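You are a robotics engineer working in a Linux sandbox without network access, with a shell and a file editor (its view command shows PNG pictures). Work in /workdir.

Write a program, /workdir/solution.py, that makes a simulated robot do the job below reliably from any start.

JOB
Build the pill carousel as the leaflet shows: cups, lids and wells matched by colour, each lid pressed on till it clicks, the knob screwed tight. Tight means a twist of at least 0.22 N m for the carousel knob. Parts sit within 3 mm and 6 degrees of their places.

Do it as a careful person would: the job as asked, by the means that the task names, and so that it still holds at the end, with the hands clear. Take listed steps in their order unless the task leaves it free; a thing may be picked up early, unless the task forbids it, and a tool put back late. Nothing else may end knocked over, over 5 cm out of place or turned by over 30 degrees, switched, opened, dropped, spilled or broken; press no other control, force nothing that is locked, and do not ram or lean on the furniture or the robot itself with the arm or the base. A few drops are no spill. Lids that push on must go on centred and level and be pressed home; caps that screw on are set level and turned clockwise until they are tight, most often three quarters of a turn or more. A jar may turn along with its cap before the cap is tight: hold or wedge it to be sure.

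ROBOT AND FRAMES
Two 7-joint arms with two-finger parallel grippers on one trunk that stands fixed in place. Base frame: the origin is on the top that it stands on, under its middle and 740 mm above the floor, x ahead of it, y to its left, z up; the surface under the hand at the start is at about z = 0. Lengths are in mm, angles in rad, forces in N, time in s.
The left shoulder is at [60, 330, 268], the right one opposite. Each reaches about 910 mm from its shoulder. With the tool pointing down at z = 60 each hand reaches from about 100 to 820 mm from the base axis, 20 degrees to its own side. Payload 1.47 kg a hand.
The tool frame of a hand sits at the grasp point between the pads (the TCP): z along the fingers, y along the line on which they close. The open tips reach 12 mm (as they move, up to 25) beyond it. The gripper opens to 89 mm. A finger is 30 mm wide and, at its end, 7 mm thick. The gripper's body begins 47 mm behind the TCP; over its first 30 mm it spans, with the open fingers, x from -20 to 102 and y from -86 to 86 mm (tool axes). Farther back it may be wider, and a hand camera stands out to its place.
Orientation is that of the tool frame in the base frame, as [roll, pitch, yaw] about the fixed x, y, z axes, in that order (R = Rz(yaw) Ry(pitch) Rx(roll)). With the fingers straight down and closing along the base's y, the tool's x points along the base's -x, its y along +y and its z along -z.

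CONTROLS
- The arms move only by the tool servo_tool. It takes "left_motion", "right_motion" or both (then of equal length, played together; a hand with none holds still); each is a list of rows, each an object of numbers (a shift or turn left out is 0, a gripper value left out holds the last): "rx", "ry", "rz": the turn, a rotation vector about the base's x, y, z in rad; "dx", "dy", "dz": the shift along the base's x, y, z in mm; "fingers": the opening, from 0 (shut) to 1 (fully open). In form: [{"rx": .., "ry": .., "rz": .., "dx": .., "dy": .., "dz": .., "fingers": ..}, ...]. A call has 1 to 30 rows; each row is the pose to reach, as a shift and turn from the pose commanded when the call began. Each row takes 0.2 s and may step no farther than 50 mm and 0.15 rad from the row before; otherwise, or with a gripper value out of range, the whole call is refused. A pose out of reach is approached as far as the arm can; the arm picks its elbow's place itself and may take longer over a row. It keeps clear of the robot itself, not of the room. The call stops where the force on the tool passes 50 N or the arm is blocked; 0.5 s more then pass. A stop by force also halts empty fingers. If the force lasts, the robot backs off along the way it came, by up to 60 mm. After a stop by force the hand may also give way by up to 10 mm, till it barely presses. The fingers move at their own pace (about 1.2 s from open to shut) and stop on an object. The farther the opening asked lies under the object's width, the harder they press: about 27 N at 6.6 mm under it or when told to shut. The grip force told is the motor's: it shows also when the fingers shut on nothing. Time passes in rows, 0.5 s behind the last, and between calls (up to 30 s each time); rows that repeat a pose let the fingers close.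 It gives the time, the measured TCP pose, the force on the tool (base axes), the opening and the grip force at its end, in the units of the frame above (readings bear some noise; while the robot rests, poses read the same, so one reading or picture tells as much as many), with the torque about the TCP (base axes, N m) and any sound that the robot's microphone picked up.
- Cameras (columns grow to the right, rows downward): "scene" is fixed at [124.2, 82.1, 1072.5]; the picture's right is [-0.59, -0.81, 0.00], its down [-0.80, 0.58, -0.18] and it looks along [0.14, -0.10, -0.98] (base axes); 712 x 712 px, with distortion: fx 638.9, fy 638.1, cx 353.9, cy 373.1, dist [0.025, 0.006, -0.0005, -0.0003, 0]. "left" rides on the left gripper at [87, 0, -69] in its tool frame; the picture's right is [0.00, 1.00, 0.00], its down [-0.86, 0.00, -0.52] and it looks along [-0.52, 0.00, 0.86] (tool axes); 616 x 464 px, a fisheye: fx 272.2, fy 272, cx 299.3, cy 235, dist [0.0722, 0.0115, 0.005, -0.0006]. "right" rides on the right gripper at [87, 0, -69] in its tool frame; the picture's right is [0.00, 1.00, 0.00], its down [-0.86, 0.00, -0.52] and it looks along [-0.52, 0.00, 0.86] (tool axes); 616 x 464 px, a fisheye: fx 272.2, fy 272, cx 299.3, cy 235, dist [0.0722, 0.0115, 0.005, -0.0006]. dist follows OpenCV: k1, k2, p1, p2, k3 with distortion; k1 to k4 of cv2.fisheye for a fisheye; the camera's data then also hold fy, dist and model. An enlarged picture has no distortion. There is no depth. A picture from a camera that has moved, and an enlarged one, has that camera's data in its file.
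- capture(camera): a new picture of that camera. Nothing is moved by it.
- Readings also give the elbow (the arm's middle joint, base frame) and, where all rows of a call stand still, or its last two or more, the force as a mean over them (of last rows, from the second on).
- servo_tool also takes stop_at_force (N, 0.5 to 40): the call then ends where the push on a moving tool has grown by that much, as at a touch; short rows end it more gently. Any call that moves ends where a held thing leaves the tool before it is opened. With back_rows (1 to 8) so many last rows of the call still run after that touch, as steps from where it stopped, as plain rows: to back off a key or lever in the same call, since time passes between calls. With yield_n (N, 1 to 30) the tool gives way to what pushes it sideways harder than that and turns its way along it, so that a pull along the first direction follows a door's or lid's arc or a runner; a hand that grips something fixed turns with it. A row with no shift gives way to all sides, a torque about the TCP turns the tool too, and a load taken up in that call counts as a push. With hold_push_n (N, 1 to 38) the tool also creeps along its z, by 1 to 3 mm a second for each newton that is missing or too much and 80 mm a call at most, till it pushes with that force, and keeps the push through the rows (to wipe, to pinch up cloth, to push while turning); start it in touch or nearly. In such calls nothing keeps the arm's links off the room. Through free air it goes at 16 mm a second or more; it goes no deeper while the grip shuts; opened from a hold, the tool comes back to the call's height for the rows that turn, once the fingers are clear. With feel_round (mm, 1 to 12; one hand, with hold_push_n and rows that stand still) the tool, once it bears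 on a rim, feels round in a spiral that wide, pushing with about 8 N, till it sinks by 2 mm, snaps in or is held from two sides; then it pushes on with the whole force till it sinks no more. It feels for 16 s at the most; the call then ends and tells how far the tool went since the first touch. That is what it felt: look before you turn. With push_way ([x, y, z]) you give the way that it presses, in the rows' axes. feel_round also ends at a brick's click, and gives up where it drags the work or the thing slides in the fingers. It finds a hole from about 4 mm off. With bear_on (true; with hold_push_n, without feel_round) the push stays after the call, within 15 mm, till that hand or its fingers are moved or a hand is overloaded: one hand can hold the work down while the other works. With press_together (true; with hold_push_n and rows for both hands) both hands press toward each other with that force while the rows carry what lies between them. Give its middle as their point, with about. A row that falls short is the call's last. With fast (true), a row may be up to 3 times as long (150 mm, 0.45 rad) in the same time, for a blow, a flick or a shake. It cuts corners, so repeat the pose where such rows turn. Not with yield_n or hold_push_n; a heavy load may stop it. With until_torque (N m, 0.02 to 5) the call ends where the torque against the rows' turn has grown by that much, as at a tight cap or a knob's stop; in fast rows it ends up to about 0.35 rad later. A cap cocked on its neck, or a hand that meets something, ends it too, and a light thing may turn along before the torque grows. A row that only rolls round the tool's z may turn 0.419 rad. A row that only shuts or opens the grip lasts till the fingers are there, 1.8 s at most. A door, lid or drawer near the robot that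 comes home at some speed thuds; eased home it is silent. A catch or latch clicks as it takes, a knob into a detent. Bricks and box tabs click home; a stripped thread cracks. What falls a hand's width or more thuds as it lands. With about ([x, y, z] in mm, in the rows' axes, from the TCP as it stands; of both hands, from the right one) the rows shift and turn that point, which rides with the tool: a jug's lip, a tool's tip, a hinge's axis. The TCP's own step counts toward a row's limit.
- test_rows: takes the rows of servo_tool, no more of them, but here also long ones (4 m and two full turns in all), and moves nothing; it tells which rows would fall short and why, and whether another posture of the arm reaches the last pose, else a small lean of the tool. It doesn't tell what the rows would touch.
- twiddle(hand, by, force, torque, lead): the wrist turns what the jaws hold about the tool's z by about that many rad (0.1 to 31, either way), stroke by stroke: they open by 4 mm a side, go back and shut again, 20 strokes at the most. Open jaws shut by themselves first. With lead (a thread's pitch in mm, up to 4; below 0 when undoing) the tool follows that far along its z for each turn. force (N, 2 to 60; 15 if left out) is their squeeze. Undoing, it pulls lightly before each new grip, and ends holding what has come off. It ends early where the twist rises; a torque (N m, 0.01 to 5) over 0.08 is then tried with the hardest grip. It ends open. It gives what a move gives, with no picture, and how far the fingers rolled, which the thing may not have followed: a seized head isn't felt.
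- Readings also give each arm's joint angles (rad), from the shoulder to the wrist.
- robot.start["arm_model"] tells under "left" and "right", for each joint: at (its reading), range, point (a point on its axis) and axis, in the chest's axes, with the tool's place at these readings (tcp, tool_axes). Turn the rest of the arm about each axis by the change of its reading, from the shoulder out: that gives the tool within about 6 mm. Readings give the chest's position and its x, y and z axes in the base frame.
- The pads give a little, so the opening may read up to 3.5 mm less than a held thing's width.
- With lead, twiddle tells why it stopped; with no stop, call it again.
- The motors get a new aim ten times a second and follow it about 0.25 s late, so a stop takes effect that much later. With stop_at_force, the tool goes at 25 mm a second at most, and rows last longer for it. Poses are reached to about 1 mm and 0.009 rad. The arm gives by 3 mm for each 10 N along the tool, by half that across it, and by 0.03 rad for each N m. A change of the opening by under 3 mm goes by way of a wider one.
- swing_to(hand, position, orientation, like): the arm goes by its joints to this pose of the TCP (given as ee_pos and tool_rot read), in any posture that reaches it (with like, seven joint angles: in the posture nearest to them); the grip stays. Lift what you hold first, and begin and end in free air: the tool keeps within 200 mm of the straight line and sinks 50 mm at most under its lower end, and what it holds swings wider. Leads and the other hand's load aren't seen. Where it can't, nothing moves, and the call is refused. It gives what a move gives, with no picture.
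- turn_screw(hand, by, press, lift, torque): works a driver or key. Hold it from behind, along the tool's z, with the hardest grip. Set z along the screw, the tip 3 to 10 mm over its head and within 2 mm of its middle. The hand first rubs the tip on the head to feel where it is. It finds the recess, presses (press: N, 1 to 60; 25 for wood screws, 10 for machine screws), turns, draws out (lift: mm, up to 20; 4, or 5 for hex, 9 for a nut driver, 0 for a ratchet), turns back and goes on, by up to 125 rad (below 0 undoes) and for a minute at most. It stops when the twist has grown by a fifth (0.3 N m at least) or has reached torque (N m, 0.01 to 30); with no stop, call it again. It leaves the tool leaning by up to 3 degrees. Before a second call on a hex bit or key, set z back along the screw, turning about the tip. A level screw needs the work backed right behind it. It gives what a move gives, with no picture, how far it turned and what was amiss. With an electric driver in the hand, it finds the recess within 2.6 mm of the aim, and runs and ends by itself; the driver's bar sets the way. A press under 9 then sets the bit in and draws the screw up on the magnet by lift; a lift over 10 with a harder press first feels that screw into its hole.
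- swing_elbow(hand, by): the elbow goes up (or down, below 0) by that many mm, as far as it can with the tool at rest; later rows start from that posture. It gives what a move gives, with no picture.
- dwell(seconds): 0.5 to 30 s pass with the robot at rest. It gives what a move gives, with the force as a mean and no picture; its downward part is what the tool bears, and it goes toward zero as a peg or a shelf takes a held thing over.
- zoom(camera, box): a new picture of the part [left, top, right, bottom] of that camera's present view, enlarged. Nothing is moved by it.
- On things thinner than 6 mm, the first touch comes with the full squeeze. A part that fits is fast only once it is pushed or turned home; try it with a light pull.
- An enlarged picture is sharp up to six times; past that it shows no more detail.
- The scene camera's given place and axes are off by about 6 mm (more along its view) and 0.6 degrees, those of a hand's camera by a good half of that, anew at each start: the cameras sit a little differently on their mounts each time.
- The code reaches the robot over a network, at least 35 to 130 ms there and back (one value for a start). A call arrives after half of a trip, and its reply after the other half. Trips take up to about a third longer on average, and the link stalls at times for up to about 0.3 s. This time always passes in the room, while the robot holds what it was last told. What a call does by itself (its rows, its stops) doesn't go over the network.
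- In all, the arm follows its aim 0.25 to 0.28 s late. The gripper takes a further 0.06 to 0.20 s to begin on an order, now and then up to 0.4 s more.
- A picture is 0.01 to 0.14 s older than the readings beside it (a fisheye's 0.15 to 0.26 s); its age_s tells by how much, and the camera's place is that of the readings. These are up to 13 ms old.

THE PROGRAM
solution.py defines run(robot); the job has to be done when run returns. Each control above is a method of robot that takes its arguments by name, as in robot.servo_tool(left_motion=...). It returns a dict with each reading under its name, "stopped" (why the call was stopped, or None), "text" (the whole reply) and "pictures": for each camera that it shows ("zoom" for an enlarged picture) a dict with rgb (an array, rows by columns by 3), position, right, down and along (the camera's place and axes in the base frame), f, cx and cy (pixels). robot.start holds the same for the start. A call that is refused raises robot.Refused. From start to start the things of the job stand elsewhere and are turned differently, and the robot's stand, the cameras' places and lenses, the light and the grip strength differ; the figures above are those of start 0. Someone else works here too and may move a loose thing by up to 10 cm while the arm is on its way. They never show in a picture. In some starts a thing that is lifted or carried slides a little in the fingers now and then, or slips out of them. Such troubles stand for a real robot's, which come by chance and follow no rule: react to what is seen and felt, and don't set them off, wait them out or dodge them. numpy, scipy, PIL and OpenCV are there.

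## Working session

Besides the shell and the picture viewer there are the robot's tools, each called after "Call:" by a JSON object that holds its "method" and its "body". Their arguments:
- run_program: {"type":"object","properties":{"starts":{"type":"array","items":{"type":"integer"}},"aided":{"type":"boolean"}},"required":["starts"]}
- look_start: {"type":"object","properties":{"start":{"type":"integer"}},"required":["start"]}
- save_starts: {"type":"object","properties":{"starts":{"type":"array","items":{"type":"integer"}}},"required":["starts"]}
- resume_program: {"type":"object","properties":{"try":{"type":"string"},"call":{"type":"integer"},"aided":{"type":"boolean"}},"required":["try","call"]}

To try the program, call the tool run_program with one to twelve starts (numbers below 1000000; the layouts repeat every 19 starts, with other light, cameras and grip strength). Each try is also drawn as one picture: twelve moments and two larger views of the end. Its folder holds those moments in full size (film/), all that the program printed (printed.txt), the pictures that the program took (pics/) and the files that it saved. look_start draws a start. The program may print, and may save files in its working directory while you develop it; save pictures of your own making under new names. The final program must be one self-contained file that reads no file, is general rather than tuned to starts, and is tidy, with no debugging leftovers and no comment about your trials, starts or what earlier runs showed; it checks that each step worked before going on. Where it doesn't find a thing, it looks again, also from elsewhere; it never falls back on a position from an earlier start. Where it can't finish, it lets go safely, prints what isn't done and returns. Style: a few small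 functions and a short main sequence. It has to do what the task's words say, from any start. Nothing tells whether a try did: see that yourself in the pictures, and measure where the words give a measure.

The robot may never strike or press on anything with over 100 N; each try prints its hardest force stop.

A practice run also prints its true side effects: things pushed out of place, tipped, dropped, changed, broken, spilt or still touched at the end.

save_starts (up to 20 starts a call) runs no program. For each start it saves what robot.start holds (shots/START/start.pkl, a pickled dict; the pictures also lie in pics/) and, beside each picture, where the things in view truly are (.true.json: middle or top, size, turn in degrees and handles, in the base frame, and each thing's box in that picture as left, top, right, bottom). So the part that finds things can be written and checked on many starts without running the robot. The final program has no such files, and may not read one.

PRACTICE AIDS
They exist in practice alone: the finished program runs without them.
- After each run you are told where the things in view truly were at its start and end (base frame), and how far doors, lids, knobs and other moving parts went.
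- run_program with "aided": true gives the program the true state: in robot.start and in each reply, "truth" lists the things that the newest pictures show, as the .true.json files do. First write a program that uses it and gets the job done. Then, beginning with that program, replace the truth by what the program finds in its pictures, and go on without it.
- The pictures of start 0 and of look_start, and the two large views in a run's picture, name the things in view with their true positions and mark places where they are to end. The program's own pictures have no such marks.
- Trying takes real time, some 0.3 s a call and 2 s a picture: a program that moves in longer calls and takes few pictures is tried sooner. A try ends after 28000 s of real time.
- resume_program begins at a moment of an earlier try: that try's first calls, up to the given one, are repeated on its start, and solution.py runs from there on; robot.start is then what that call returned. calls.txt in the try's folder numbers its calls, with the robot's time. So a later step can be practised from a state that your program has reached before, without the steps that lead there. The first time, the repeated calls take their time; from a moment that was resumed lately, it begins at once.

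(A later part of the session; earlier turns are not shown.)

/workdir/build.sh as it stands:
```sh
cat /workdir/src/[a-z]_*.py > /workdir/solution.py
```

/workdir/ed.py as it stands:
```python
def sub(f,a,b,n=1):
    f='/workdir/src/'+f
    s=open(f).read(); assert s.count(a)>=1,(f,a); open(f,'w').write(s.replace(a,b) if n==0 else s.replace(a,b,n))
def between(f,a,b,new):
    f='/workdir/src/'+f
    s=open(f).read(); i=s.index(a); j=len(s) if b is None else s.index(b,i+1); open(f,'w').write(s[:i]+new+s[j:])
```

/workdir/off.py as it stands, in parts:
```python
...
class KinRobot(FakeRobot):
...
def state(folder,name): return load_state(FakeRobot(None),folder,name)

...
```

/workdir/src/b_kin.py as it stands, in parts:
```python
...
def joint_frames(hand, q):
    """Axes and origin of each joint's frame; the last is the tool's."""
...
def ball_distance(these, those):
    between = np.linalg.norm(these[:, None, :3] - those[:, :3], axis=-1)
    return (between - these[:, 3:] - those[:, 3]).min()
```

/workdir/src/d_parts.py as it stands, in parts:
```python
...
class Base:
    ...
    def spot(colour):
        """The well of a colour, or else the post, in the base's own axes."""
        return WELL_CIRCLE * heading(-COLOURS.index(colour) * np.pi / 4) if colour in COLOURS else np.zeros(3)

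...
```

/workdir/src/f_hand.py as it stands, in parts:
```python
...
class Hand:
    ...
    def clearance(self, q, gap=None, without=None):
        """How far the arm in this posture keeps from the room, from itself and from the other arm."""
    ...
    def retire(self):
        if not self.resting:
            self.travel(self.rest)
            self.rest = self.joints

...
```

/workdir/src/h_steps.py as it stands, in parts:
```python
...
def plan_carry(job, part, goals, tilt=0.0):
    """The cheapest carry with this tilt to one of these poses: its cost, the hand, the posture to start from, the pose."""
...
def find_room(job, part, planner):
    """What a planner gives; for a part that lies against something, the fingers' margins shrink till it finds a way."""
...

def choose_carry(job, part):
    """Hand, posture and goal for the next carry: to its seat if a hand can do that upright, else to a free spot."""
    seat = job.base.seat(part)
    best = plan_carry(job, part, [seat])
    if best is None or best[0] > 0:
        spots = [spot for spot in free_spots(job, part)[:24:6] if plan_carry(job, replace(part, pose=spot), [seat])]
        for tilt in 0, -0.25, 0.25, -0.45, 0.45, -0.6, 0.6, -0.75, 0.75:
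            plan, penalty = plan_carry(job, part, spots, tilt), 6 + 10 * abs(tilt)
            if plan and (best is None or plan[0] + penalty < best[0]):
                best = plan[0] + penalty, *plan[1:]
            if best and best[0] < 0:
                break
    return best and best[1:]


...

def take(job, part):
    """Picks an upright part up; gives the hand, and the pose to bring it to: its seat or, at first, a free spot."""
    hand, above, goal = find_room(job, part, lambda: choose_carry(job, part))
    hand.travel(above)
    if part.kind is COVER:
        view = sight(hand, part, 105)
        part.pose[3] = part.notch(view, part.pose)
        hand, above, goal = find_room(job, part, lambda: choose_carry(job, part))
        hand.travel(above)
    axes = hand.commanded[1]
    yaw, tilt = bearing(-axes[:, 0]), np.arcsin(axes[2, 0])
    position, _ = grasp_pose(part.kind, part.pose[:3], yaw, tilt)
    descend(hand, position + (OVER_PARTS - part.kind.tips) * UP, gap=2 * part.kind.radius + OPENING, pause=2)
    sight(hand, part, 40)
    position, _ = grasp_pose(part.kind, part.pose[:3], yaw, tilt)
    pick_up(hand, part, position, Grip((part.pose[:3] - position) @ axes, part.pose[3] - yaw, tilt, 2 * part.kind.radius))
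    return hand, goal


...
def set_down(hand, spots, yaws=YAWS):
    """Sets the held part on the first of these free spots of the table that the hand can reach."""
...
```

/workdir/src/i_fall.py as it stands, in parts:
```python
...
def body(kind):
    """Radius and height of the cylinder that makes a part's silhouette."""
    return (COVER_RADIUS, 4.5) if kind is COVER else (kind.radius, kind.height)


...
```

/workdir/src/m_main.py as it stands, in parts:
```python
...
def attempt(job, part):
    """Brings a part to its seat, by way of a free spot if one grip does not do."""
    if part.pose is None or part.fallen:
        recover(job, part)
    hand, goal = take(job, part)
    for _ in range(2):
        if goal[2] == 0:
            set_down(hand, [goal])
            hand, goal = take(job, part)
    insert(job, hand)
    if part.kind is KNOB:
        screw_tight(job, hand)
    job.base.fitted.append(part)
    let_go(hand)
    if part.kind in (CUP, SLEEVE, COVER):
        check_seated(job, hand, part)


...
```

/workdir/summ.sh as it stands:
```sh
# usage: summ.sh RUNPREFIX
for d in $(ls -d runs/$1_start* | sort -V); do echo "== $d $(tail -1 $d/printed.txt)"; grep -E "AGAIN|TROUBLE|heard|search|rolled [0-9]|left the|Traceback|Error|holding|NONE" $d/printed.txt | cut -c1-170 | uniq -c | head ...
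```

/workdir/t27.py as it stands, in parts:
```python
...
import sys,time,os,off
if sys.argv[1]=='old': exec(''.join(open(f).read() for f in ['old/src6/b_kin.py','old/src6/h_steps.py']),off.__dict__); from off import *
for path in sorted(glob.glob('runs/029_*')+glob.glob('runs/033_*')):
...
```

```bash
cd /workdir; export OMP_NUM_THREADS=1; cat > e1.py <<'E'
from ed import *
sub('m_main.py','''    hand, goal = take(job, part)
    for _ in range(2):
        if goal[2] == 0:
            set_down(hand, [goal])
            hand, goal = take(job, part)
''','''    hand, goal = take(job, part, detour=True)
    if goal[2] == 0:
        set_down(hand, [goal])
        hand, _ = take(job, part, detour=False)
''')
sub('h_steps.py','def choose_carry(job, part):','def choose_carry(job, part, detour):')
sub('h_steps.py','''to its seat if a hand can do that upright, else to a free spot."""''','''to its seat if a hand can do that well, else as a detour to a free spot."""''')
sub('h_steps.py','    if best is None or best[0] > 0:','    if detour and (best is None or best[0] > 0):')
sub('h_steps.py','def take(job, part):','def take(job, part, detour):')
sub('h_steps.py','choose_carry(job, part))','choose_carry(job, part, detour))',0)
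sub('h_steps.py','its seat or, at first, a free spot."""','its seat or a free spot."""')
E
python e1.py; sed -i 's/take(job, part)/take(job, part, True)/' exp_drop.py exp_flip.py
cat > t40.py <<'E'
# carry planner on all logged layouts: the parts that are hard to take
from off import *
import sys,time,os
runs={}
for path in sorted(glob.glob('runs/029_*')+glob.glob('runs/033_*')+glob.glob('runs/038_*')+glob.glob('runs/02[0-8]_*')[::-1]):
    s=int(path.split('start')[1])%19
    if os.path.exists(path+'/state_0.pkl') and os.path.exists(path+'/views.pkl'): runs[s]=path
for s,path in sorted(runs.items())[int(sys.argv[1])::2]:
    job=state(path[5:],0); job.robot=KinRobot(job.robot.start)
    t=time.time(); out=''
    for p in list(job.loose):
        near=min(np.linalg.norm((p.pose[:3]-h.shoulder)[:2]) for h in job.hands)
        if near<190:
            plan=None
            for job.leeway in range(0,16,2):
                plan=choose_carry(job,p,True)
                if plan: break
            if plan is None: out+=f' {p.colour[:2]}{p.kind.name[0]}@{near:.0f}:NONE'
            else:
                hand,q,goal=plan; tilt=np.arcsin(joint_frames(hand,q)[-1][0][2,0]); c=plan_carry(job,p,[goal],tilt)[0]
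                out+=f' {p.colour[:2]}{p.kind.name[0]}@{near:.0f}:{hand.name[0]}{c:.0f}'+('' if goal[2] else f'/{tilt:.2f}')+(f' L{job.leeway}' if job.leeway else '')
            job.leeway=0
        p.pose=None; job.base.fitted.append(p)
    print(s,path[5:],'%.0fs'%(time.time()-t),out,flush=True)
E
(python t40.py 0 > /tmp/o0 2>&1 & python t40.py 1 > /tmp/o1 2>&1; wait); cat /tmp/o0 /tmp/o1 | sort -n
```

```text
0 029_start19 31s  rec@125:l-21/-0.45 grl@189:l-9 blk@163:r-13/-0.25
1 029_start20 34s  grc@149:l-16/-0.25 bll@154:l-11 blk@180:r-11/-0.25
2 029_start21 25s  rec@130:l-12/-0.25 blk@155:r-19/-0.45
3 038_start41 13s  pul@178:l-10 bll@122:r-19/-0.45
4 038_start42 29s  rec@118:l-21/-0.45 grc@130:l-21/-0.45 bll@131:l-15/-0.25
5 038_start43 32s  rec@190:l-21/-0.25 grl@172:l-11 bll@119:r-19/-0.45 blk@154:l-14
6 029_start25 3s  rec@182:r-8
7 038_start45 87s  rec@133:l-21/-0.45 grc@182:l-21/-0.25 pic@151:l-16/-0.25 grl@108:r-19/-0.60 orl@165:r-16/-0.25 bll@124:r-19/-0.45 blk@99:r-9/-0.60
8 038_start46 22s  grl@138:r-13/-0.25 blk@158:r-16/-0.25
9 029_start28 29s  orl@186:r-19/-0.25 bll@125:r-19/-0.45 blk@120:r-19/-0.45
10 029_start29 39s  rec@137:l-16/-0.25 bll@119:r-19/-0.45 blk@172:r-11/0.25
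11 029_start30 23s  rec@181:l-21/-0.25 puc@163:l-21/-0.25
12 038_start50 20s  bll@153:r-19/-0.45 blk@136:r-19/-0.45
13 038_start51 14s  grl@175:l-11 blk@114:r-19/-0.45
14 038_start52 16s  puc@187:l-21/-0.25 bll@173:l-11
15 038_start53 24s  rec@130:l-21/-0.45 grc@158:l-18/-0.25
16 038_start54 64s  rec@109:l-18/-0.45 grc@136:l-16/-0.25 grl@148:r-19/-0.45 bll@154:r-19/-0.45 blk@140:l-16/-0.25
17 038_start55 16s  puc@164:l-9/-0.00 blk@133:r-19/-0.45
18 038_start56 11s  bll@129:r-19/-0.45 blk@164:l-16
```

```bash
cd /workdir; for f in runs/0{1[0-9],2[0-9],33,38}_start*/printed.txt; do grep -q "^DROP" $f && continue; awk -v f=$f '/ take the /{t=$1; p=$4" "$5; n=0} /^     base/{n=1} /^     in /{n=2} /heard: thud|left the tool/{if(!seen[t]++) printf "%s %s take %s -> %s %s stage %d %s\n", substr(f,6,11), p, t, $2, $3, n, ($0~/thud/?"thud":"")}' $f; done
```

```text
018_start4/ purple lid take 578 -> 580.7 servo_tool stage 0 thud
029_start24 black knob take 860 -> 864.7 swing_to stage 0 thud
029_start25 orange cup take 145 -> 149.9 swing_to stage 0 thud
029_start25 blue cup take 347 -> 351.4 swing_to stage 0 thud
029_start25 white cover take 702 -> 706.6 swing_to stage 0 thud
029_start27 orange cup take 158 -> 163.3 swing_to stage 0 thud
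029_start30 white cover take 644 -> 646.3 servo_tool stage 0 
038_start51 green cup take 98 -> 100.3 servo_tool stage 0 
038_start53 blue lid take 709 -> 714.4 swing_to stage 0 thud
038_start54 purple cup take 379 -> 383.6 swing_to stage 0 thud
038_start55 black knob take 1080 -> 1082.5 servo_tool stage 0 thud
```

```bash
cd /workdir; sh build.sh; python -c "import ast;ast.parse(open('solution.py').read());print('ok')"; python -m pyflakes solution.py 2>&1 | head; which black yapf autopep8 ruff; rm -rf old/src8; cp -r src old/src8
```

```text
ok
python3.13: No module named pyflakes
which: no black in (/usr/local/sbin:/usr/local/bin:/usr/sbin:/usr/bin:/sbin:/bin)
which: no yapf in (/usr/local/sbin:/usr/local/bin:/usr/sbin:/usr/bin:/sbin:/bin)
which: no autopep8 in (/usr/local/sbin:/usr/local/bin:/usr/sbin:/usr/bin:/sbin:/bin)
which: no ruff in (/usr/local/sbin:/usr/local/bin:/usr/sbin:/usr/bin:/sbin:/bin)
```

Call:
{"method": "run_program", "body": {"starts": [64,73,57,58,59,63,66,67,68,69,72,74]}}

```text
start 64: the program ran to its end; ended at 1321 s after 623 calls; force stops 0; side effects: none; picture: runs/040_start64/film.png
truly, at the start (base frame, mm): carousel base middle [250.0, -20.0, 50.0], turned -90.0 degrees; red pill cup middle [-9.0, 216.0, 21.0], turned 0.0 degrees; orange pill cup middle [301.0, 130.0, 21.0], turned -105.0 degrees; yellow pill cup middle [241.0, 132.0, 21.0], turned -4.0 degrees; green pill cup middle [307.0, 292.0, 21.0], turned 145.0 degrees; blue pill cup middle [238.0, 216.0, 21.0], turned 26.0 degrees; purple pill cup middle [60.0, 107.0, 21.0], turned 150.0 degrees; pink pill cup middle [206.0, 293.0, 21.0], turned -78.0 degrees; grey pill cup middle [168.0, 185.0, 21.0], turned -43.0 degrees; spacer sleeve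 middle [414.0, -102.0, 26.0], turned -14.0 degrees; carousel cover middle [455.0, 205.0, 13.0], turned -84.0 degrees; red cup lid middle [180.0, -173.0, 7.0], turned -33.0 degrees; orange cup lid middle [205.0, -405.0, 7.0], turned -14.0 degrees; yellow cup lid middle [361.0, -290.0, 7.0], turned -64.0 degrees; green cup lid middle [152.0, -280.0, 7.0], turned -103.0 degrees; blue cup lid middle [134.0, -431.0, 7.0], turned -139.0 degrees
truly, at the end (base frame, mm): carousel base middle [250.0, -20.0, 50.0], turned -90.0 degrees; red pill cup middle [182.0, -19.0, 35.0], turned 18.0 degrees; orange pill cup middle [202.0, 29.0, 35.0], turned -45.0 degrees; yellow pill cup middle [250.0, 49.0, 35.0], turned 16.0 degrees; green pill cup middle [298.0, 29.0, 35.0], turned 103.0 degrees; blue pill cup middle [318.0, -20.0, 35.0], turned -4.0 degrees; purple pill cup middle [299.0, -68.0, 35.0], turned -130.0 degrees; pink pill cup middle [250.0, -88.0, 35.0], turned -48.0 degrees; grey pill cup middle [202.0, -67.0, 35.0], turned -54.0 degrees; spacer sleeve middle [251.0, -20.0, 40.0], turned 6.0 degrees; carousel cover middle [251.0, -20.0, 79.0], turned 158.0 degrees; red cup lid middle [182.0, -19.0, 53.0], turned -113.0 degrees; orange cup lid middle [202.0, 29.0, 53.0], turned 76.0 degrees; yellow cup lid middle [250.0, 49.0, 53.0], turned -64.0 degrees; green cup lid middle [298.0, 29.0, 53.0], turned 10.0 degrees; blue cup lid middle [318.0, -20.0, 53.0], turned -20.0 degrees






















































































































































































































































































































































































































































































































































































































































































































































































































































































































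












































































































































































































































































































































































































































































































































































































































































































































































































































































































































































































































































































































































































































































































































































































































































































































































































































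END 1321.1 1467.3176727294922 18

start 73: the program ran to its end; ended at 1201 s after 470 calls; force stops 0; side effects: none; picture: runs/040_start73/film.png
truly, at the start (base frame, mm): carousel base middle [293.0, -30.0, 50.0], turned -90.0 degrees; red pill cup middle [166.0, 315.0, 21.0], turned -54.0 degrees; orange pill cup middle [331.0, 137.0, 21.0], turned 139.0 degrees; yellow pill cup middle [273.0, 124.0, 21.0], turned -84.0 degrees; green pill cup middle [442.0, 270.0, 21.0], turned -113.0 degrees; blue pill cup middle [321.0, 232.0, 21.0], turned -106.0 degrees; purple pill cup middle [179.0, 136.0, 21.0], turned 150.0 degrees; pink pill cup middle [262.0, 305.0, 21.0], turned 76.0 degrees; grey pill cup middle [166.0, 251.0, 21.0], turned 95.0 degrees; spacer sleeve middle [459.0, 104.0, 26.0], turned -176.0 degrees; carousel cover middle [595.0, 262.0, 13.0], turned -9.0 degrees; red cup lid middle [220.0, -199.0, 7.0], turned -19.0 degrees; orange cup lid middle [295.0, -317.0, 7.0], turned -93.0 degrees; yellow cup lid middle [362.0, -300.0, 7.0], turned -57.0 degrees; green cup lid middle [123.0, -198.0, 7.0], turned 152.0 degrees; blue cup lid middle [174.0, -434.0, 7.0], turned 8.0 degrees
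truly, at the end (base frame, mm): carousel base middle [293.0, -31.0, 50.0], turned -91.0 degrees; red pill cup middle [225.0, -30.0, 35.0], turned -165.0 degrees; orange pill cup middle [246.0, 19.0, 35.0], turned -162.0 degrees; yellow pill cup middle [294.0, 38.0, 35.0], turned -85.0 degrees; green pill cup middle [342.0, 16.0, 35.0], turned -174.0 degrees; blue pill cup middle [361.0, -31.0, 35.0], turned -156.0 degrees; purple pill cup middle [341.0, -79.0, 35.0], turned 99.0 degrees; pink pill cup middle [292.0, -98.0, 35.0], turned -42.0 degrees; grey pill cup middle [245.0, -78.0, 35.0], turned 55.0 degrees; spacer sleeve middle [293.0, -31.0, 40.0], turned -176.0 degrees; carousel cover middle [293.0, -31.0, 78.0], turned 156.0 degrees; red cup lid middle [225.0, -30.0, 53.0], turned -1.0 degrees; orange cup lid middle [246.0, 19.0, 53.0], turned -23.0 degrees; yellow cup lid middle [294.0, 38.0, 53.0], turned -78.0 degrees; green cup lid middle [342.0, 16.0, 53.0], turned 152.0 degrees; blue cup lid middle [361.0, -31.0, 53.0], turned 127.0 degrees











































































































































































































































































































































































































































































































































































































































































































































































































































































































































































































































































































































































































































































































































































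























































































































































































































































































































































































































































































































































































































































































































































































































































































































































































































































































































































































END 1200.9 1470.2763075828552 19

start 57: the program ran to its end; ended at 1170 s after 493 calls; force stops 0; side effects: none; picture: runs/040_start57/film.png
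truly, at the start (base frame, mm): carousel base middle [345.0, -71.0, 50.0], turned -92.0 degrees; red pill cup middle [139.0, 234.0, 21.0], turned 34.0 degrees; orange pill cup middle [453.0, 241.0, 21.0], turned 56.0 degrees; yellow pill cup middle [427.0, 150.0, 21.0], turned -79.0 degrees; green pill cup middle [333.0, 305.0, 21.0], turned 80.0 degrees; blue pill cup middle [303.0, 86.0, 21.0], turned -69.0 degrees; purple pill cup middle [187.0, 19.0, 21.0], turned -49.0 degrees; pink pill cup middle [339.0, 230.0, 21.0], turned -120.0 degrees; grey pill cup middle [205.0, 177.0, 21.0], turned -68.0 degrees; spacer sleeve middle [426.0, 72.0, 26.0], turned -103.0 degrees; carousel cover middle [651.0, 213.0, 13.0], turned 114.0 degrees; red cup lid middle [321.0, -248.0, 7.0], turned -90.0 degrees; orange cup lid middle [259.0, -318.0, 7.0], turned 105.0 degrees; yellow cup lid middle [387.0, -228.0, 7.0], turned -67.0 degrees; green cup lid middle [226.0, -246.0, 7.0], turned -155.0 degrees; blue cup lid middle [271.0, -391.0, 7.0], turned 24.0 degrees
truly, at the end (base frame, mm): carousel base middle [344.0, -71.0, 50.0], turned -93.0 degrees; red pill cup middle [277.0, -68.0, 35.0], turned -26.0 degrees; orange pill cup middle [299.0, -21.0, 35.0], turned 86.0 degrees; yellow pill cup middle [348.0, -3.0, 35.0], turned -47.0 degrees; green pill cup middle [395.0, -25.0, 35.0], turned 20.0 degrees; blue pill cup middle [413.0, -74.0, 35.0], turned -130.0 degrees; purple pill cup middle [390.0, -121.0, 35.0], turned 40.0 degrees; pink pill cup middle [342.0, -138.0, 35.0], turned -131.0 degrees; grey pill cup middle [294.0, -116.0, 35.0], turned -139.0 degrees; spacer sleeve middle [344.0, -71.0, 40.0], turned -115.0 degrees; carousel cover middle [345.0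, -70.0, 78.0], turned 155.0 degrees; red cup lid middle [277.0, -68.0, 53.0], turned -41.0 degrees; orange cup lid middle [299.0, -21.0, 53.0], turned 65.0 degrees; yellow cup lid middle [348.0, -3.0, 53.0], turned -97.0 degrees; green cup lid middle [395.0, -25.0, 53.0], turned -126.0 degrees; blue cup lid middle [413.0, -74.0, 53.0], turned 123.0 degrees
























































































































































































































































































































































































































































































































































































































































































































































































































































































































































































































































































































































































































































































































































































































































































































































































































































































































































































































































































































































































































































































































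










































































































































































































































































































































































































































END 1170.0 1405.9550650119781 19

start 58: the program ran to its end; ended at 1280 s after 517 calls; force stops 0; side effects: none; picture: runs/040_start58/film.png
truly, at the start (base frame, mm): carousel base middle [336.0, 14.0, 50.0], turned -91.0 degrees; red pill cup middle [314.0, 416.0, 21.0], turned 5.0 degrees; orange pill cup middle [453.0, 194.0, 21.0], turned -136.0 degrees; yellow pill cup middle [374.0, 183.0, 21.0], turned 102.0 degrees; green pill cup middle [433.0, 282.0, 21.0], turned -89.0 degrees; blue pill cup middle [287.0, 282.0, 21.0], turned 142.0 degrees; purple pill cup middle [165.0, 107.0, 21.0], turned -95.0 degrees; pink pill cup middle [354.0, 321.0, 21.0], turned 122.0 degrees; grey pill cup middle [196.0, 269.0, 21.0], turned -165.0 degrees; spacer sleeve middle [397.0, 402.0, 26.0], turned -17.0 degrees; carousel cover middle [622.0, 268.0, 13.0], turned 35.0 degrees; red cup lid middle [325.0, -151.0, 7.0], turned -101.0 degrees; orange cup lid middle [368.0, -362.0, 7.0], turned 45.0 degrees; yellow cup lid middle [473.0, -212.0, 7.0], turned -145.0 degrees; green cup lid middle [155.0, -43.0, 7.0], turned 98.0 degrees; blue cup lid middle [210.0, -296.0, 7.0], turned -84.0 degrees
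truly, at the end (base frame, mm): carousel base middle [336.0, 13.0, 50.0], turned -92.0 degrees; red pill cup middle [268.0, 15.0, 35.0], turned -105.0 degrees; orange pill cup middle [289.0, 63.0, 35.0], turned -97.0 degrees; yellow pill cup middle [338.0, 81.0, 35.0], turned 102.0 degrees; green pill cup middle [386.0, 60.0, 35.0], turned -98.0 degrees; blue pill cup middle [404.0, 11.0, 35.0], turned 54.0 degrees; purple pill cup middle [383.0, -37.0, 35.0], turned -15.0 degrees; pink pill cup middle [334.0, -56.0, 35.0], turned 111.0 degrees; grey pill cup middle [286.0, -34.0, 35.0], turned -175.0 degrees; spacer sleeve middle [336.0, 13.0, 40.0], turned -7.0 degrees; carousel cover middle [336.0, 13.0, 78.0], turned 159.0 degrees; red cup lid middle [268.0, 15.0, 53.0], turned -61.0 degrees; orange cup lid middle [289.0, 63.0, 53.0], turned 105.0 degrees; yellow cup lid middle [338.0, 81.0, 53.0], turned -5.0 degrees; green cup lid middle [386.0, 60.0, 53.0], turned 127.0 degrees; blue cup lid middle [404.0, 11.0, 53.0], turned -59.0 degrees





















































































































































































































































































































































































































































































































































































































































































































































































































































































































































































































































































































































































































































































































































































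













































































































































































































































































































































































































































































































































































































































































































































































































































































































































































































































































































































































END 1279.9 1473.4451200962067 19

start 59: the program ran to its end; ended at 1063 s after 430 calls; force stops 0; side effects: none; picture: runs/040_start59/film.png
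truly, at the start (base frame, mm): carousel base middle [370.0, -20.0, 50.0], turned -90.0 degrees; red pill cup middle [158.0, 244.0, 21.0], turned 133.0 degrees; orange pill cup middle [483.0, 196.0, 21.0], turned -141.0 degrees; yellow pill cup middle [400.0, 128.0, 21.0], turned 123.0 degrees; green pill cup middle [307.0, 363.0, 21.0], turned 80.0 degrees; blue pill cup middle [411.0, 240.0, 21.0], turned -42.0 degrees; purple pill cup middle [324.0, 196.0, 21.0], turned 176.0 degrees; pink pill cup middle [464.0, 354.0, 21.0], turned 73.0 degrees; grey pill cup middle [230.0, 167.0, 21.0], turned -57.0 degrees; spacer sleeve middle [506.0, 260.0, 26.0], turned 151.0 degrees; carousel cover middle [645.0, 210.0, 13.0], turned -99.0 degrees; red cup lid middle [336.0, -190.0, 7.0], turned -96.0 degrees; orange cup lid middle [349.0, -365.0, 7.0], turned 72.0 degrees; yellow cup lid middle [477.0, -261.0, 7.0], turned -169.0 degrees; green cup lid middle [258.0, -231.0, 7.0], turned -84.0 degrees; blue cup lid middle [274.0, -415.0, 7.0], turned -53.0 degrees
truly, at the end (base frame, mm): carousel base middle [364.0, -18.0, 50.0], turned -92.0 degrees; red pill cup middle [296.0, -16.0, 35.0], turned 101.0 degrees; orange pill cup middle [318.0, 31.0, 35.0], turned -114.0 degrees; yellow pill cup middle [367.0, 50.0, 35.0], turned 132.0 degrees; green pill cup middle [414.0, 28.0, 35.0], turned 49.0 degrees; blue pill cup middle [432.0, -21.0, 35.0], turned -143.0 degrees; purple pill cup middle [411.0, -68.0, 35.0], turned -136.0 degrees; pink pill cup middle [362.0, -86.0, 35.0], turned 150.0 degrees; grey pill cup middle [315.0, -65.0, 35.0], turned -88.0 degrees; spacer sleeve middle [364.0, -18.0, 40.0], turned 110.0 degrees; carousel cover middle [364.0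, -18.0, 78.0], turned 155.0 degrees; red cup lid middle [296.0, -16.0, 53.0], turned -47.0 degrees; orange cup lid middle [318.0, 31.0, 53.0], turned 130.0 degrees; yellow cup lid middle [367.0, 50.0, 53.0], turned 149.0 degrees; green cup lid middle [414.0, 28.0, 53.0], turned -75.0 degrees; blue cup lid middle [432.0, -21.0, 53.0], turned 25.0 degrees



























































































































































































































































































































































































































































































































































































































































































































































































































































































































































































































































































































































































































































































































































































































































































































































































































































































































































































































































































































































































































































































































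







































































































































































































































































































































































































































END 1063.0 1347.7698512077332 19

start 63: the program ran to its end; ended at 981 s after 407 calls; force stops 0; side effects: none; picture: runs/040_start63/film.png
truly, at the start (base frame, mm): carousel base middle [376.0, 31.0, 50.0], turned -91.0 degrees; red pill cup middle [239.0, 291.0, 21.0], turned 132.0 degrees; orange pill cup middle [436.0, 234.0, 21.0], turned -132.0 degrees; yellow pill cup middle [366.0, 185.0, 21.0], turned -85.0 degrees; green pill cup middle [426.0, 297.0, 21.0], turned -4.0 degrees; blue pill cup middle [357.0, 270.0, 21.0], turned -73.0 degrees; purple pill cup middle [285.0, 196.0, 21.0], turned -91.0 degrees; pink pill cup middle [268.0, 375.0, 21.0], turned -73.0 degrees; grey pill cup middle [196.0, 163.0, 21.0], turned 105.0 degrees; spacer sleeve middle [212.0, 46.0, 26.0], turned 13.0 degrees; carousel cover middle [623.0, 262.0, 13.0], turned -63.0 degrees; red cup lid middle [353.0, -134.0, 7.0], turned -82.0 degrees; orange cup lid middle [349.0, -287.0, 7.0], turned -103.0 degrees; yellow cup lid middle [489.0, -197.0, 7.0], turned -101.0 degrees; green cup lid middle [154.0, -67.0, 7.0], turned -165.0 degrees; blue cup lid middle [273.0, -331.0, 7.0], turned -71.0 degrees
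truly, at the end (base frame, mm): carousel base middle [376.0, 32.0, 50.0], turned -90.0 degrees; red pill cup middle [308.0, 32.0, 35.0], turned 133.0 degrees; orange pill cup middle [329.0, 81.0, 35.0], turned -101.0 degrees; yellow pill cup middle [377.0, 100.0, 35.0], turned -74.0 degrees; green pill cup middle [425.0, 80.0, 35.0], turned -43.0 degrees; blue pill cup middle [444.0, 31.0, 35.0], turned -172.0 degrees; purple pill cup middle [424.0, -16.0, 35.0], turned -40.0 degrees; pink pill cup middle [376.0, -36.0, 35.0], turned -82.0 degrees; grey pill cup middle [328.0, -16.0, 35.0], turned 136.0 degrees; spacer sleeve middle [376.0, 32.0, 40.0], turned 34.0 degrees; carousel cover middle [375.0, 32.0, 78.0], turned 157.0 degrees; red cup lid middle [308.0, 32.0, 53.0], turned -32.0 degrees; orange cup lid middle [329.0, 81.0, 53.0], turned -62.0 degrees; yellow cup lid middle [377.0, 100.0, 53.0], turned -61.0 degrees; green cup lid middle [425.0, 80.0, 53.0], turned -114.0 degrees; blue cup lid middle [444.0, 31.0, 53.0], turned -80.0 degrees
















































































































































































































































































































































































































































































































































































































































































































































































































































































































































































































































































































































































































































































































































































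




















































































































































































































































































































































































































































































































































































































































































































































































































































































































































































































































































































































































END 981.2 1238.471489906311 19

start 66: the program ran to its end; ended at 1372 s after 566 calls; force stops 0; side effects: none; picture: runs/040_start66/film.png
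truly, at the start (base frame, mm): carousel base middle [341.0, -178.0, 50.0], turned -92.0 degrees; red pill cup middle [131.0, 78.0, 21.0], turned 33.0 degrees; orange pill cup middle [452.0, 26.0, 21.0], turned -10.0 degrees; yellow pill cup middle [320.0, 0.0, 21.0], turned -24.0 degrees; green pill cup middle [461.0, 129.0, 21.0], turned -95.0 degrees; blue pill cup middle [434.0, -32.0, 21.0], turned -80.0 degrees; purple pill cup middle [193.0, -92.0, 21.0], turned -151.0 degrees; pink pill cup middle [350.0, 164.0, 21.0], turned -137.0 degrees; grey pill cup middle [356.0, 85.0, 21.0], turned -40.0 degrees; spacer sleeve middle [531.0, -135.0, 26.0], turned -66.0 degrees; carousel cover middle [643.0, 73.0, 13.0], turned 21.0 degrees; red cup lid middle [337.0, -327.0, 7.0], turned -93.0 degrees; orange cup lid middle [231.0, -400.0, 7.0], turned -69.0 degrees; yellow cup lid middle [411.0, -423.0, 7.0], turned -128.0 degrees; green cup lid middle [275.0, -335.0, 7.0], turned -90.0 degrees; blue cup lid middle [136.0, -431.0, 7.0], turned 139.0 degrees
truly, at the end (base frame, mm): carousel base middle [341.0, -179.0, 50.0], turned -92.0 degrees; red pill cup middle [273.0, -177.0, 35.0], turned 13.0 degrees; orange pill cup middle [295.0, -129.0, 35.0], turned -30.0 degrees; yellow pill cup middle [344.0, -111.0, 35.0], turned -96.0 degrees; green pill cup middle [391.0, -132.0, 35.0], turned -164.0 degrees; blue pill cup middle [410.0, -181.0, 35.0], turned -49.0 degrees; purple pill cup middle [388.0, -229.0, 35.0], turned 169.0 degrees; pink pill cup middle [339.0, -247.0, 35.0], turned 133.0 degrees; grey pill cup middle [292.0, -225.0, 35.0], turned -70.0 degrees; spacer sleeve middle [341.0, -179.0, 40.0], turned 35.0 degrees; carousel cover middle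 [342.0, -179.0, 78.0], turned 156.0 degrees; red cup lid middle [273.0, -177.0, 53.0], turned -74.0 degrees; orange cup lid middle [295.0, -129.0, 53.0], turned -18.0 degrees; yellow cup lid middle [344.0, -111.0, 53.0], turned -105.0 degrees; green cup lid middle [391.0, -132.0, 53.0], turned -120.0 degrees; blue cup lid middle [410.0, -181.0, 53.0], turned -90.0 degrees








































































































































































































































































































































































































































































































































































































































































































































































































































































































































































































































































































































































































































































































































































































































































































































































































































































































































































































































































































































































































































































































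


























































































































































































































































































































































































































































END 1372.2 1548.4981443881989 19

start 67: the program ran to its end; ended at 1065 s after 434 calls; force stops 0; side effects: none; picture: runs/040_start67/film.png
truly, at the start (base frame, mm): carousel base middle [259.0, -37.0, 50.0], turned -88.0 degrees; red pill cup middle [88.0, 197.0, 21.0], turned -87.0 degrees; orange pill cup middle [385.0, 248.0, 21.0], turned 138.0 degrees; yellow pill cup middle [434.0, 33.0, 21.0], turned -72.0 degrees; green pill cup middle [380.0, 335.0, 21.0], turned -54.0 degrees; blue pill cup middle [380.0, 137.0, 21.0], turned -107.0 degrees; purple pill cup middle [256.0, 151.0, 21.0], turned -9.0 degrees; pink pill cup middle [249.0, 247.0, 21.0], turned 78.0 degrees; grey pill cup middle [317.0, 184.0, 21.0], turned 106.0 degrees; spacer sleeve middle [194.0, 129.0, 26.0], turned -116.0 degrees; carousel cover middle [560.0, 236.0, 13.0], turned -43.0 degrees; red cup lid middle [329.0, -190.0, 7.0], turned -75.0 degrees; orange cup lid middle [318.0, -353.0, 7.0], turned -106.0 degrees; yellow cup lid middle [386.0, -258.0, 7.0], turned 173.0 degrees; green cup lid middle [214.0, -219.0, 7.0], turned -92.0 degrees; blue cup lid middle [175.0, -362.0, 7.0], turned -73.0 degrees
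truly, at the end (base frame, mm): carousel base middle [259.0, -37.0, 50.0], turned -88.0 degrees; red pill cup middle [192.0, -39.0, 35.0], turned -97.0 degrees; orange pill cup middle [210.0, 10.0, 35.0], turned 168.0 degrees; yellow pill cup middle [257.0, 31.0, 35.0], turned -53.0 degrees; green pill cup middle [306.0, 12.0, 35.0], turned -105.0 degrees; blue pill cup middle [328.0, -35.0, 35.0], turned -147.0 degrees; purple pill cup middle [308.0, -84.0, 35.0], turned 51.0 degrees; pink pill cup middle [262.0, -105.0, 35.0], turned 128.0 degrees; grey pill cup middle [213.0, -87.0, 35.0], turned 65.0 degrees; spacer sleeve middle [260.0, -37.0, 40.0], turned -136.0 degrees; carousel cover middle [260.0, -38.0, 78.0], turned 159.0 degrees; red cup lid middle [192.0, -39.0, 53.0], turned -25.0 degrees; orange cup lid middle [210.0, 10.0, 53.0], turned -66.0 degrees; yellow cup lid middle [257.0, 31.0, 53.0], turned 173.0 degrees; green cup lid middle [306.0, 12.0, 53.0], turned -94.0 degrees; blue cup lid middle [328.0, -35.0, 53.0], turned 36.0 degrees












































































































































































































































































































































































































































































































































































































































































































































































































































































































































































































































































































































































































































































































































































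






















































































































































































































































































































































































































































































































































































































































































































































































































































































































































































































































































































































































END 1065.4 1340.3929872512817 19

start 68: the program ran to its end; ended at 1038 s after 441 calls; force stops 0; side effects: none; picture: runs/040_start68/film.png
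truly, at the start (base frame, mm): carousel base middle [351.0, 34.0, 50.0], turned -92.0 degrees; red pill cup middle [237.0, 373.0, 21.0], turned 60.0 degrees; orange pill cup middle [330.0, 321.0, 21.0], turned -114.0 degrees; yellow pill cup middle [202.0, 117.0, 21.0], turned -60.0 degrees; green pill cup middle [384.0, 228.0, 21.0], turned -127.0 degrees; blue pill cup middle [409.0, 290.0, 21.0], turned 76.0 degrees; purple pill cup middle [191.0, 235.0, 21.0], turned 37.0 degrees; pink pill cup middle [393.0, 366.0, 21.0], turned 87.0 degrees; grey pill cup middle [284.0, 197.0, 21.0], turned 134.0 degrees; spacer sleeve middle [519.0, 60.0, 26.0], turned 109.0 degrees; carousel cover middle [560.0, 301.0, 13.0], turned -100.0 degrees; red cup lid middle [352.0, -127.0, 7.0], turned 114.0 degrees; orange cup lid middle [336.0, -306.0, 7.0], turned -99.0 degrees; yellow cup lid middle [519.0, -173.0, 7.0], turned 89.0 degrees; green cup lid middle [192.0, -18.0, 7.0], turned -117.0 degrees; blue cup lid middle [256.0, -268.0, 7.0], turned -124.0 degrees
truly, at the end (base frame, mm): carousel base middle [351.0, 35.0, 50.0], turned -92.0 degrees; red pill cup middle [283.0, 37.0, 35.0], turned -70.0 degrees; orange pill cup middle [305.0, 85.0, 35.0], turned -85.0 degrees; yellow pill cup middle [353.0, 102.0, 35.0], turned -20.0 degrees; green pill cup middle [401.0, 81.0, 35.0], turned -126.0 degrees; blue pill cup middle [419.0, 33.0, 35.0], turned -35.0 degrees; purple pill cup middle [397.0, -15.0, 35.0], turned 97.0 degrees; pink pill cup middle [349.0, -33.0, 35.0], turned -104.0 degrees; grey pill cup middle [302.0, -12.0, 35.0], turned 94.0 degrees; spacer sleeve middle [351.0, 35.0, 40.0], turned 100.0 degrees; carousel cover middle [351.0, 35.0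, 78.0], turned 157.0 degrees; red cup lid middle [283.0, 37.0, 53.0], turned 153.0 degrees; orange cup lid middle [305.0, 85.0, 53.0], turned -58.0 degrees; yellow cup lid middle [353.0, 103.0, 53.0], turned 129.0 degrees; green cup lid middle [401.0, 81.0, 53.0], turned -77.0 degrees; blue cup lid middle [419.0, 33.0, 53.0], turned -154.0 degrees

































































































































































































































































































































































































































































































































































































































































































































































































































































































































































































































































































































































































































































































































































































































































































































































































































































































































































































































































































































































































































































































































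

































































































































































































































































































































































































































END 1038.2 1267.2633411884308 19

start 69: the program ran to its end; ended at 145 s after 99 calls; force stops 0; side effects: none; picture: runs/040_start69/film.png
truly, at the start (base frame, mm): carousel base middle [317.0, -178.0, 50.0], turned -92.0 degrees; red pill cup middle [401.0, 108.0, 21.0], turned -163.0 degrees; orange pill cup middle [465.0, 0.0, 21.0], turned 1.0 degrees; yellow pill cup middle [391.0, 42.0, 21.0], turned 11.0 degrees; green pill cup middle [506.0, 134.0, 21.0], turned 102.0 degrees; blue pill cup middle [326.0, 161.0, 21.0], turned 99.0 degrees; purple pill cup middle [205.0, -19.0, 21.0], turned 95.0 degrees; pink pill cup middle [503.0, 196.0, 21.0], turned -93.0 degrees; grey pill cup middle [282.0, 89.0, 21.0], turned -153.0 degrees; spacer sleeve middle [229.0, 167.0, 26.0], turned -172.0 degrees; carousel cover middle [653.0, 74.0, 13.0], turned -103.0 degrees; red cup lid middle [393.0, -330.0, 7.0], turned -81.0 degrees; orange cup lid middle [390.0, -557.0, 7.0], turned -8.0 degrees; yellow cup lid middle [517.0, -425.0, 7.0], turned -89.0 degrees; green cup lid middle [253.0, -331.0, 7.0], turned -101.0 degrees; blue cup lid middle [185.0, -415.0, 7.0], turned -51.0 degrees
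truly, at the end (base frame, mm): carousel base middle [317.0, -178.0, 50.0], turned -92.0 degrees; red pill cup middle [401.0, 108.0, 21.0], turned -163.0 degrees; orange pill cup middle [465.0, 0.0, 21.0], turned 1.0 degrees; yellow pill cup middle [391.0, 42.0, 21.0], turned 11.0 degrees; green pill cup middle [506.0, 134.0, 21.0], turned 102.0 degrees; blue pill cup middle [326.0, 161.0, 21.0], turned 99.0 degrees; purple pill cup middle [205.0, -19.0, 21.0], turned 95.0 degrees; pink pill cup middle [503.0, 196.0, 21.0], turned -93.0 degrees; grey pill cup middle [282.0, 89.0, 21.0], turned -153.0 degrees; spacer sleeve middle [229.0, 167.0, 26.0], turned -172.0 degrees; carousel cover middle [653.0, 74.0, 13.0], turned -103.0 degrees; red cup lid middle [393.0, -330.0, 7.0], turned -81.0 degrees; orange cup lid middle [390.0, -557.0, 7.0], turned -8.0 degrees; yellow cup lid middle [517.0, -425.0, 7.0], turned -89.0 degrees; green cup lid middle [253.0, -331.0, 7.0], turned -101.0 degrees; blue cup lid middle [185.0, -415.0, 7.0], turned -51.0 degrees












































































































































































































































































































































































































































































































































































































































































































































































































































































































































































































































































































































































































































































































































































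
























































































































































































































































































































































































































































































































































































































































































































































































































































































































































































































































































































































































END 144.4 158.36638736724854 0

start 72: the program ran to its end; ended at 1066 s after 431 calls; force stops 0; side effects: none; picture: runs/040_start72/film.png
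truly, at the start (base frame, mm): carousel base middle [338.0, 27.0, 50.0], turned -90.0 degrees; red pill cup middle [185.0, 303.0, 21.0], turned -67.0 degrees; orange pill cup middle [403.0, 239.0, 21.0], turned 98.0 degrees; yellow pill cup middle [279.0, 171.0, 21.0], turned -108.0 degrees; green pill cup middle [353.0, 320.0, 21.0], turned -86.0 degrees; blue pill cup middle [347.0, 196.0, 21.0], turned -81.0 degrees; purple pill cup middle [145.0, 95.0, 21.0], turned -72.0 degrees; pink pill cup middle [366.0, 398.0, 21.0], turned -118.0 degrees; grey pill cup middle [157.0, 208.0, 21.0], turned -21.0 degrees; spacer sleeve middle [478.0, 82.0, 26.0], turned -119.0 degrees; carousel cover middle [612.0, 299.0, 13.0], turned -169.0 degrees; red cup lid middle [366.0, -144.0, 7.0], turned -100.0 degrees; orange cup lid middle [225.0, -226.0, 7.0], turned -87.0 degrees; yellow cup lid middle [468.0, -219.0, 7.0], turned -52.0 degrees; green cup lid middle [149.0, -95.0, 7.0], turned -172.0 degrees; blue cup lid middle [271.0, -371.0, 7.0], turned 169.0 degrees
truly, at the end (base frame, mm): carousel base middle [338.0, 27.0, 50.0], turned -90.0 degrees; red pill cup middle [271.0, 27.0, 35.0], turned -166.0 degrees; orange pill cup middle [291.0, 75.0, 35.0], turned 129.0 degrees; yellow pill cup middle [338.0, 94.0, 35.0], turned -88.0 degrees; green pill cup middle [386.0, 75.0, 35.0], turned -105.0 degrees; blue pill cup middle [407.0, 28.0, 35.0], turned -170.0 degrees; purple pill cup middle [387.0, -20.0, 35.0], turned 19.0 degrees; pink pill cup middle [339.0, -41.0, 35.0], turned -147.0 degrees; grey pill cup middle [290.0, -21.0, 35.0], turned -21.0 degrees; spacer sleeve middle [339.0, 27.0, 40.0], turned -109.0 degrees; carousel cover middle [338.0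, 27.0, 78.0], turned 158.0 degrees; red cup lid middle [271.0, 27.0, 53.0], turned -119.0 degrees; orange cup lid middle [291.0, 75.0, 53.0], turned 14.0 degrees; yellow cup lid middle [338.0, 94.0, 53.0], turned -1.0 degrees; green cup lid middle [386.0, 75.0, 53.0], turned -131.0 degrees; blue cup lid middle [407.0, 28.0, 53.0], turned -100.0 degrees




























































































































































































































































































































































































































































































































































































































































































































































































































































































































































































































































































































































































































































































































































































































































































































































































































































































































































































































































































































































































































































































































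






































































































































































































































































































































































































































END 1066.3 1375.8342423439026 19

start 74: the program ran to its end; ended at 1065 s after 446 calls; force stops 0; side effects: none; picture: runs/040_start74/film.png
truly, at the start (base frame, mm): carousel base middle [333.0, -258.0, 50.0], turned -88.0 degrees; red pill cup middle [137.0, 45.0, 21.0], turned -140.0 degrees; orange pill cup middle [437.0, -8.0, 21.0], turned 138.0 degrees; yellow pill cup middle [319.0, -97.0, 21.0], turned -85.0 degrees; green pill cup middle [370.0, 106.0, 21.0], turned -137.0 degrees; blue pill cup middle [315.0, -24.0, 21.0], turned -141.0 degrees; purple pill cup middle [145.0, -189.0, 21.0], turned -121.0 degrees; pink pill cup middle [407.0, -72.0, 21.0], turned -179.0 degrees; grey pill cup middle [208.0, -27.0, 21.0], turned -26.0 degrees; spacer sleeve middle [419.0, -404.0, 26.0], turned 54.0 degrees; carousel cover middle [616.0, 16.0, 13.0], turned 145.0 degrees; red cup lid middle [360.0, -423.0, 7.0], turned -102.0 degrees; orange cup lid middle [356.0, -585.0, 7.0], turned -71.0 degrees; yellow cup lid middle [463.0, -529.0, 7.0], turned 107.0 degrees; green cup lid middle [292.0, -435.0, 7.0], turned 155.0 degrees; blue cup lid middle [139.0, -561.0, 7.0], turned -153.0 degrees
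truly, at the end (base frame, mm): carousel base middle [333.0, -259.0, 50.0], turned -88.0 degrees; red pill cup middle [265.0, -261.0, 35.0], turned 111.0 degrees; orange pill cup middle [284.0, -212.0, 35.0], turned 117.0 degrees; yellow pill cup middle [331.0, -191.0, 35.0], turned -146.0 degrees; green pill cup middle [379.0, -209.0, 35.0], turned -161.0 degrees; blue pill cup middle [401.0, -257.0, 35.0], turned 97.0 degrees; purple pill cup middle [382.0, -306.0, 35.0], turned -162.0 degrees; pink pill cup middle [335.0, -327.0, 35.0], turned 116.0 degrees; grey pill cup middle [286.0, -309.0, 35.0], turned -58.0 degrees; spacer sleeve middle [333.0, -259.0, 40.0], turned 83.0 degrees; carousel cover middle [333.0, -259.0, 78.0], turned 158.0 degrees; red cup lid middle [265.0, -261.0, 53.0], turned 4.0 degrees; orange cup lid middle [284.0, -212.0, 53.0], turned -2.0 degrees; yellow cup lid middle [331.0, -191.0, 53.0], turned -174.0 degrees; green cup lid middle [379.0, -209.0, 53.0], turned 136.0 degrees; blue cup lid middle [401.0, -257.0, 53.0], turned -3.0 degrees

























































































































































































































































































































































































































































































































































































































































































































































































































































































































































































































































































































































































































































































































































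









































































































































































































































































































































































































































































































































































































































































































































































































































































































































































































































































































































































































END 1065.3 1318.2171702384949 19
```

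```bash
cd /workdir; sh summ.sh 040; grep -v '^$' runs/040_start69/printed.txt | cut -c1-200 | head -20
```

```text
== runs/040_start57 END 1170.0 1405.9550650119781 19
      1 AGAIN the yellow cup is not where it was
      1 AGAIN the orange lid is not where it was
      1   holding 15 -0.6490000000000001 [1.29 2.62 1.96] [-3.2  5.2 16. ]
      1   rolled 37.838 True True [344.8 -71.  126.1]
== runs/040_start58 END 1279.9 1473.4451200962067 19
      1    > 641.7 swing_to heard: thud
      1    > 641.7 swing_to stopped (left hand): the held thing left the tool; the commanded pose is now the measured one
      1 AGAIN the purple lid is not in the fingers
      1   holding 16 -0.6470000000000002 [ 3.86  4.8  -0.24] [-1.6  8.  16.7]
      1   rolled 37.647 True True [335.7  13.3 125.4]
== runs/040_start59 END 1063.0 1347.7698512077332 19
      1   holding 21 -0.6509999999999999 [1.41 2.3  2.16] [-3.6  4.2 13.9]
      1   rolled 37.943 True True [364.7 -17.8 122.6]
== runs/040_start63 END 981.2 1238.471489906311 19
      1   holding 11 -0.646 [ 0.98 -2.08  2.06] [-3.8 -2.9 14.3]
      1   rolled 37.821 True True [375.7  31.8 123.9]
== runs/040_start64 END 1321.1 1467.3176727294922 18
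      1 AGAIN the green cup is not in the fingers
      1 AGAIN the white cover is not in the fingers
      1    > 945.5 swing_to stopped (left hand): the held thing left the tool; the commanded pose is now the measured one
      1 AGAIN the white cover has slid in the fingers
     10 AGAIN the right arm has no clear way
      1 TROUBLE the black knob could not be fitted: the right arm has no clear way
== runs/040_start66 END 1372.2 1548.4981443881989 19
      1 AGAIN the grey cup is not where it was
      1    > 790.9 servo_tool heard: thud
      1 AGAIN the white sleeve is not in the fingers
      1    > 792.9 swing_to stopped (right hand): the held thing left the tool; the commanded pose is now the measured one
      1 AGAIN the right arm has no clear way
      1   holding 22 -0.6490000000000001 [0.95 2.26 2.16] [-4.   4.7 14. ]
      1   rolled 37.246 True True [ 341.5 -179.3  123.8]
== runs/040_start67 END 1065.4 1340.3929872512817 19
      1   holding 30 -0.6509999999999999 [2.09 1.18 2.06] [-3.5  4.9 14.6]
      1   rolled 37.245999999999995 True True [259.2 -37.6 120.9]
== runs/040_start68 END 1038.2 1267.2633411884308 19
      1 AGAIN the pink cup has slid in the fingers
      1   holding 11 -0.6509999999999999 [ 0.97 -2.58  1.96] [-2.4 -1.9 12.1]
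      1   rolled 37.647 True True [351.1  34.6 125.7]
== runs/040_start69 END 144.4 158.36638736724854 0
      1 TROUBLE the left camera does not find the base
== runs/040_start72 END 1066.3 1375.8342423439026 19
      1   holding 6 -0.653 [ 1.   -1.89  1.86] [-4.5 -2.9 14.2]
      1   rolled 39.113 True True [338.5  26.8 126.4]
== runs/040_start73 END 1200.9 1470.2763075828552 19
      1   holding 16 -0.6509999999999999 [0.71 1.83 2.06] [-3.3  3.4 17. ]
      1   rolled 39.827999999999996 True True [293.  -30.3 126.8]
== runs/040_start74 END 1065.3 1318.2171702384949 19
      1 AGAIN the grey cup is not where it was
      1   holding 16 -0.6490000000000001 [0.47 2.07 2.16] [-2.9  6.8 14.1]
      1   rolled 37.595000000000006 True True [ 333.6 -258.6  124.3]
  mount right [-4.13  3.67  6.85 -4.13 -1.71 -8.18] [ 316.62 -177.53    0.      3.1     0.      0.  ] [0.78 0.86 0.73 0.86]
  mount left [ -6.3   -1.86   6.79  -4.02  -0.17 -17.96] [ 318.82 -176.93    0.      3.12    0.      0.  ] [0.8  0.23 0.78]
TROUBLE the left camera does not find the base
END 144.4 158.36638736724854 0
```

```bash
cd /workdir; grep -v '^$' runs/040_start64/printed.txt | sed -n '/state 18/,$p' | sed 's/grip Grip.*//;s/  */ /g;s/array//g' | cut -c1-190 | head -50
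```

```text
-- call 513 state 18
AGAIN the right arm has no clear way
AGAIN the right arm has no clear way
AGAIN the right arm has no clear way
AGAIN the right arm has no clear way
AGAIN the right arm has no clear way
AGAIN the right arm has no clear way
AGAIN the right arm has no clear way
AGAIN the right arm has no clear way
AGAIN the right arm has no clear way
AGAIN the right arm has no clear way
TROUBLE the black knob could not be fitted: the right arm has no clear way
END 1321.1 1467.3176727294922 18
```

```bash
cd /workdir; export OMP_NUM_THREADS=1; cat > t41.py <<'E'
from off import *
job=state('040_start64',18); job.robot=KinRobot(job.robot.start); job.robot.r.update(job.reply)
R,L=job.hands; p=job.loose[0]; print(p.pose,R.joints,L.joints,R.rest,L.rest)
L.retire()
def terms(h,q,gap=None):
    balls, others = h.balls(q, gap), h.other.balls(h.other.rest)
    c = ball_distance(balls[33:], np.r_[balls[:3], others[:3]]) - 22
    balls[:33, 3] += 8; body = balls[6:][balls[6:, 3] > 10]
    return np.array([job.room.clearance(balls[6:]),(body[:, 2] - body[:, 3]).min() - 3,ball_distance(balls[27:], balls[:12]) + 2, ball_distance(balls[18:27], balls[:9]) + 4,ball_distance(balls, others) - 5,c])
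hand,q,goal=find_room(job,p,lambda:choose_carry(job,p,True)); print(hand.name,q,goal,joint_frames(hand,q)[-1],hand.gap)
for w in np.linspace(hand.joints,q,12): print(joint_frames(hand,w)[-1][1],terms(hand,w))
E
python t41.py
```

```text
[  30. -236.    0.    0.    0.    0.] [-0.33 -0.46 -0.06  2.17 -0.02  1.42  0.02] [-0.16 -0.45  1.15  2.37  0.48  1.02  1.9 ] [-0.33 -0.46 -0.06  2.17 -0.02  1.42  0.02] [-0.69 -0.45 -0.01  2.17  0.    1.43  0.  ]
right [ 1.71 -0.77  0.28  2.82  0.06  1.67 -0.25] [ 330. -384.    0.    0.    0.    0.] (array([[-0.41,  0.87,  0.28],
       [ 0.71,  0.5 , -0.49],
       [-0.56, -0.  , -0.83]]), array([  28.25, -232.97,  175.  ])) 37.0
[ 377.14 -464.15  335.65] [ 34.14 249.74 259.27 162.71 375.44 270.41]
[ 378.69 -387.83  319.01] [ 89.8  249.09 239.37 160.64 376.22 244.82]
[ 362.81 -317.81  302.65] [104.86 248.41 219.39 158.45 377.29 219.27]
[ 332.48 -257.89  286.6 ] [ 89.   247.69 199.36 155.18 381.18 193.8 ]
[ 291.44 -210.79  270.89] [ 74.63 246.94 178.72 146.35 371.85 168.51]
[ 243.85 -178.09  255.57] [ 62.22 246.16 157.39 136.95 324.73 143.46]
[ 193.97 -160.13  240.69] [ 52.25 244.96 134.77 127.35 276.03 118.77]
[ 145.83 -156.11  226.31] [ 45.18 230.15 110.6  117.56 238.67  94.6 ]
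[ 102.92 -164.23  212.49] [ 41.43 213.06  87.15 106.86 209.55  71.15]
[  67.98 -181.88  199.29] [ -4.54 193.6   64.75  95.2  205.54  48.75]
[  42.82 -205.92  186.77] [-21.26 174.71  43.96  83.41 224.94  27.96]
[  28.25 -232.97  175.  ] [  7.02 156.47  19.37  71.5  260.71   3.37]
```

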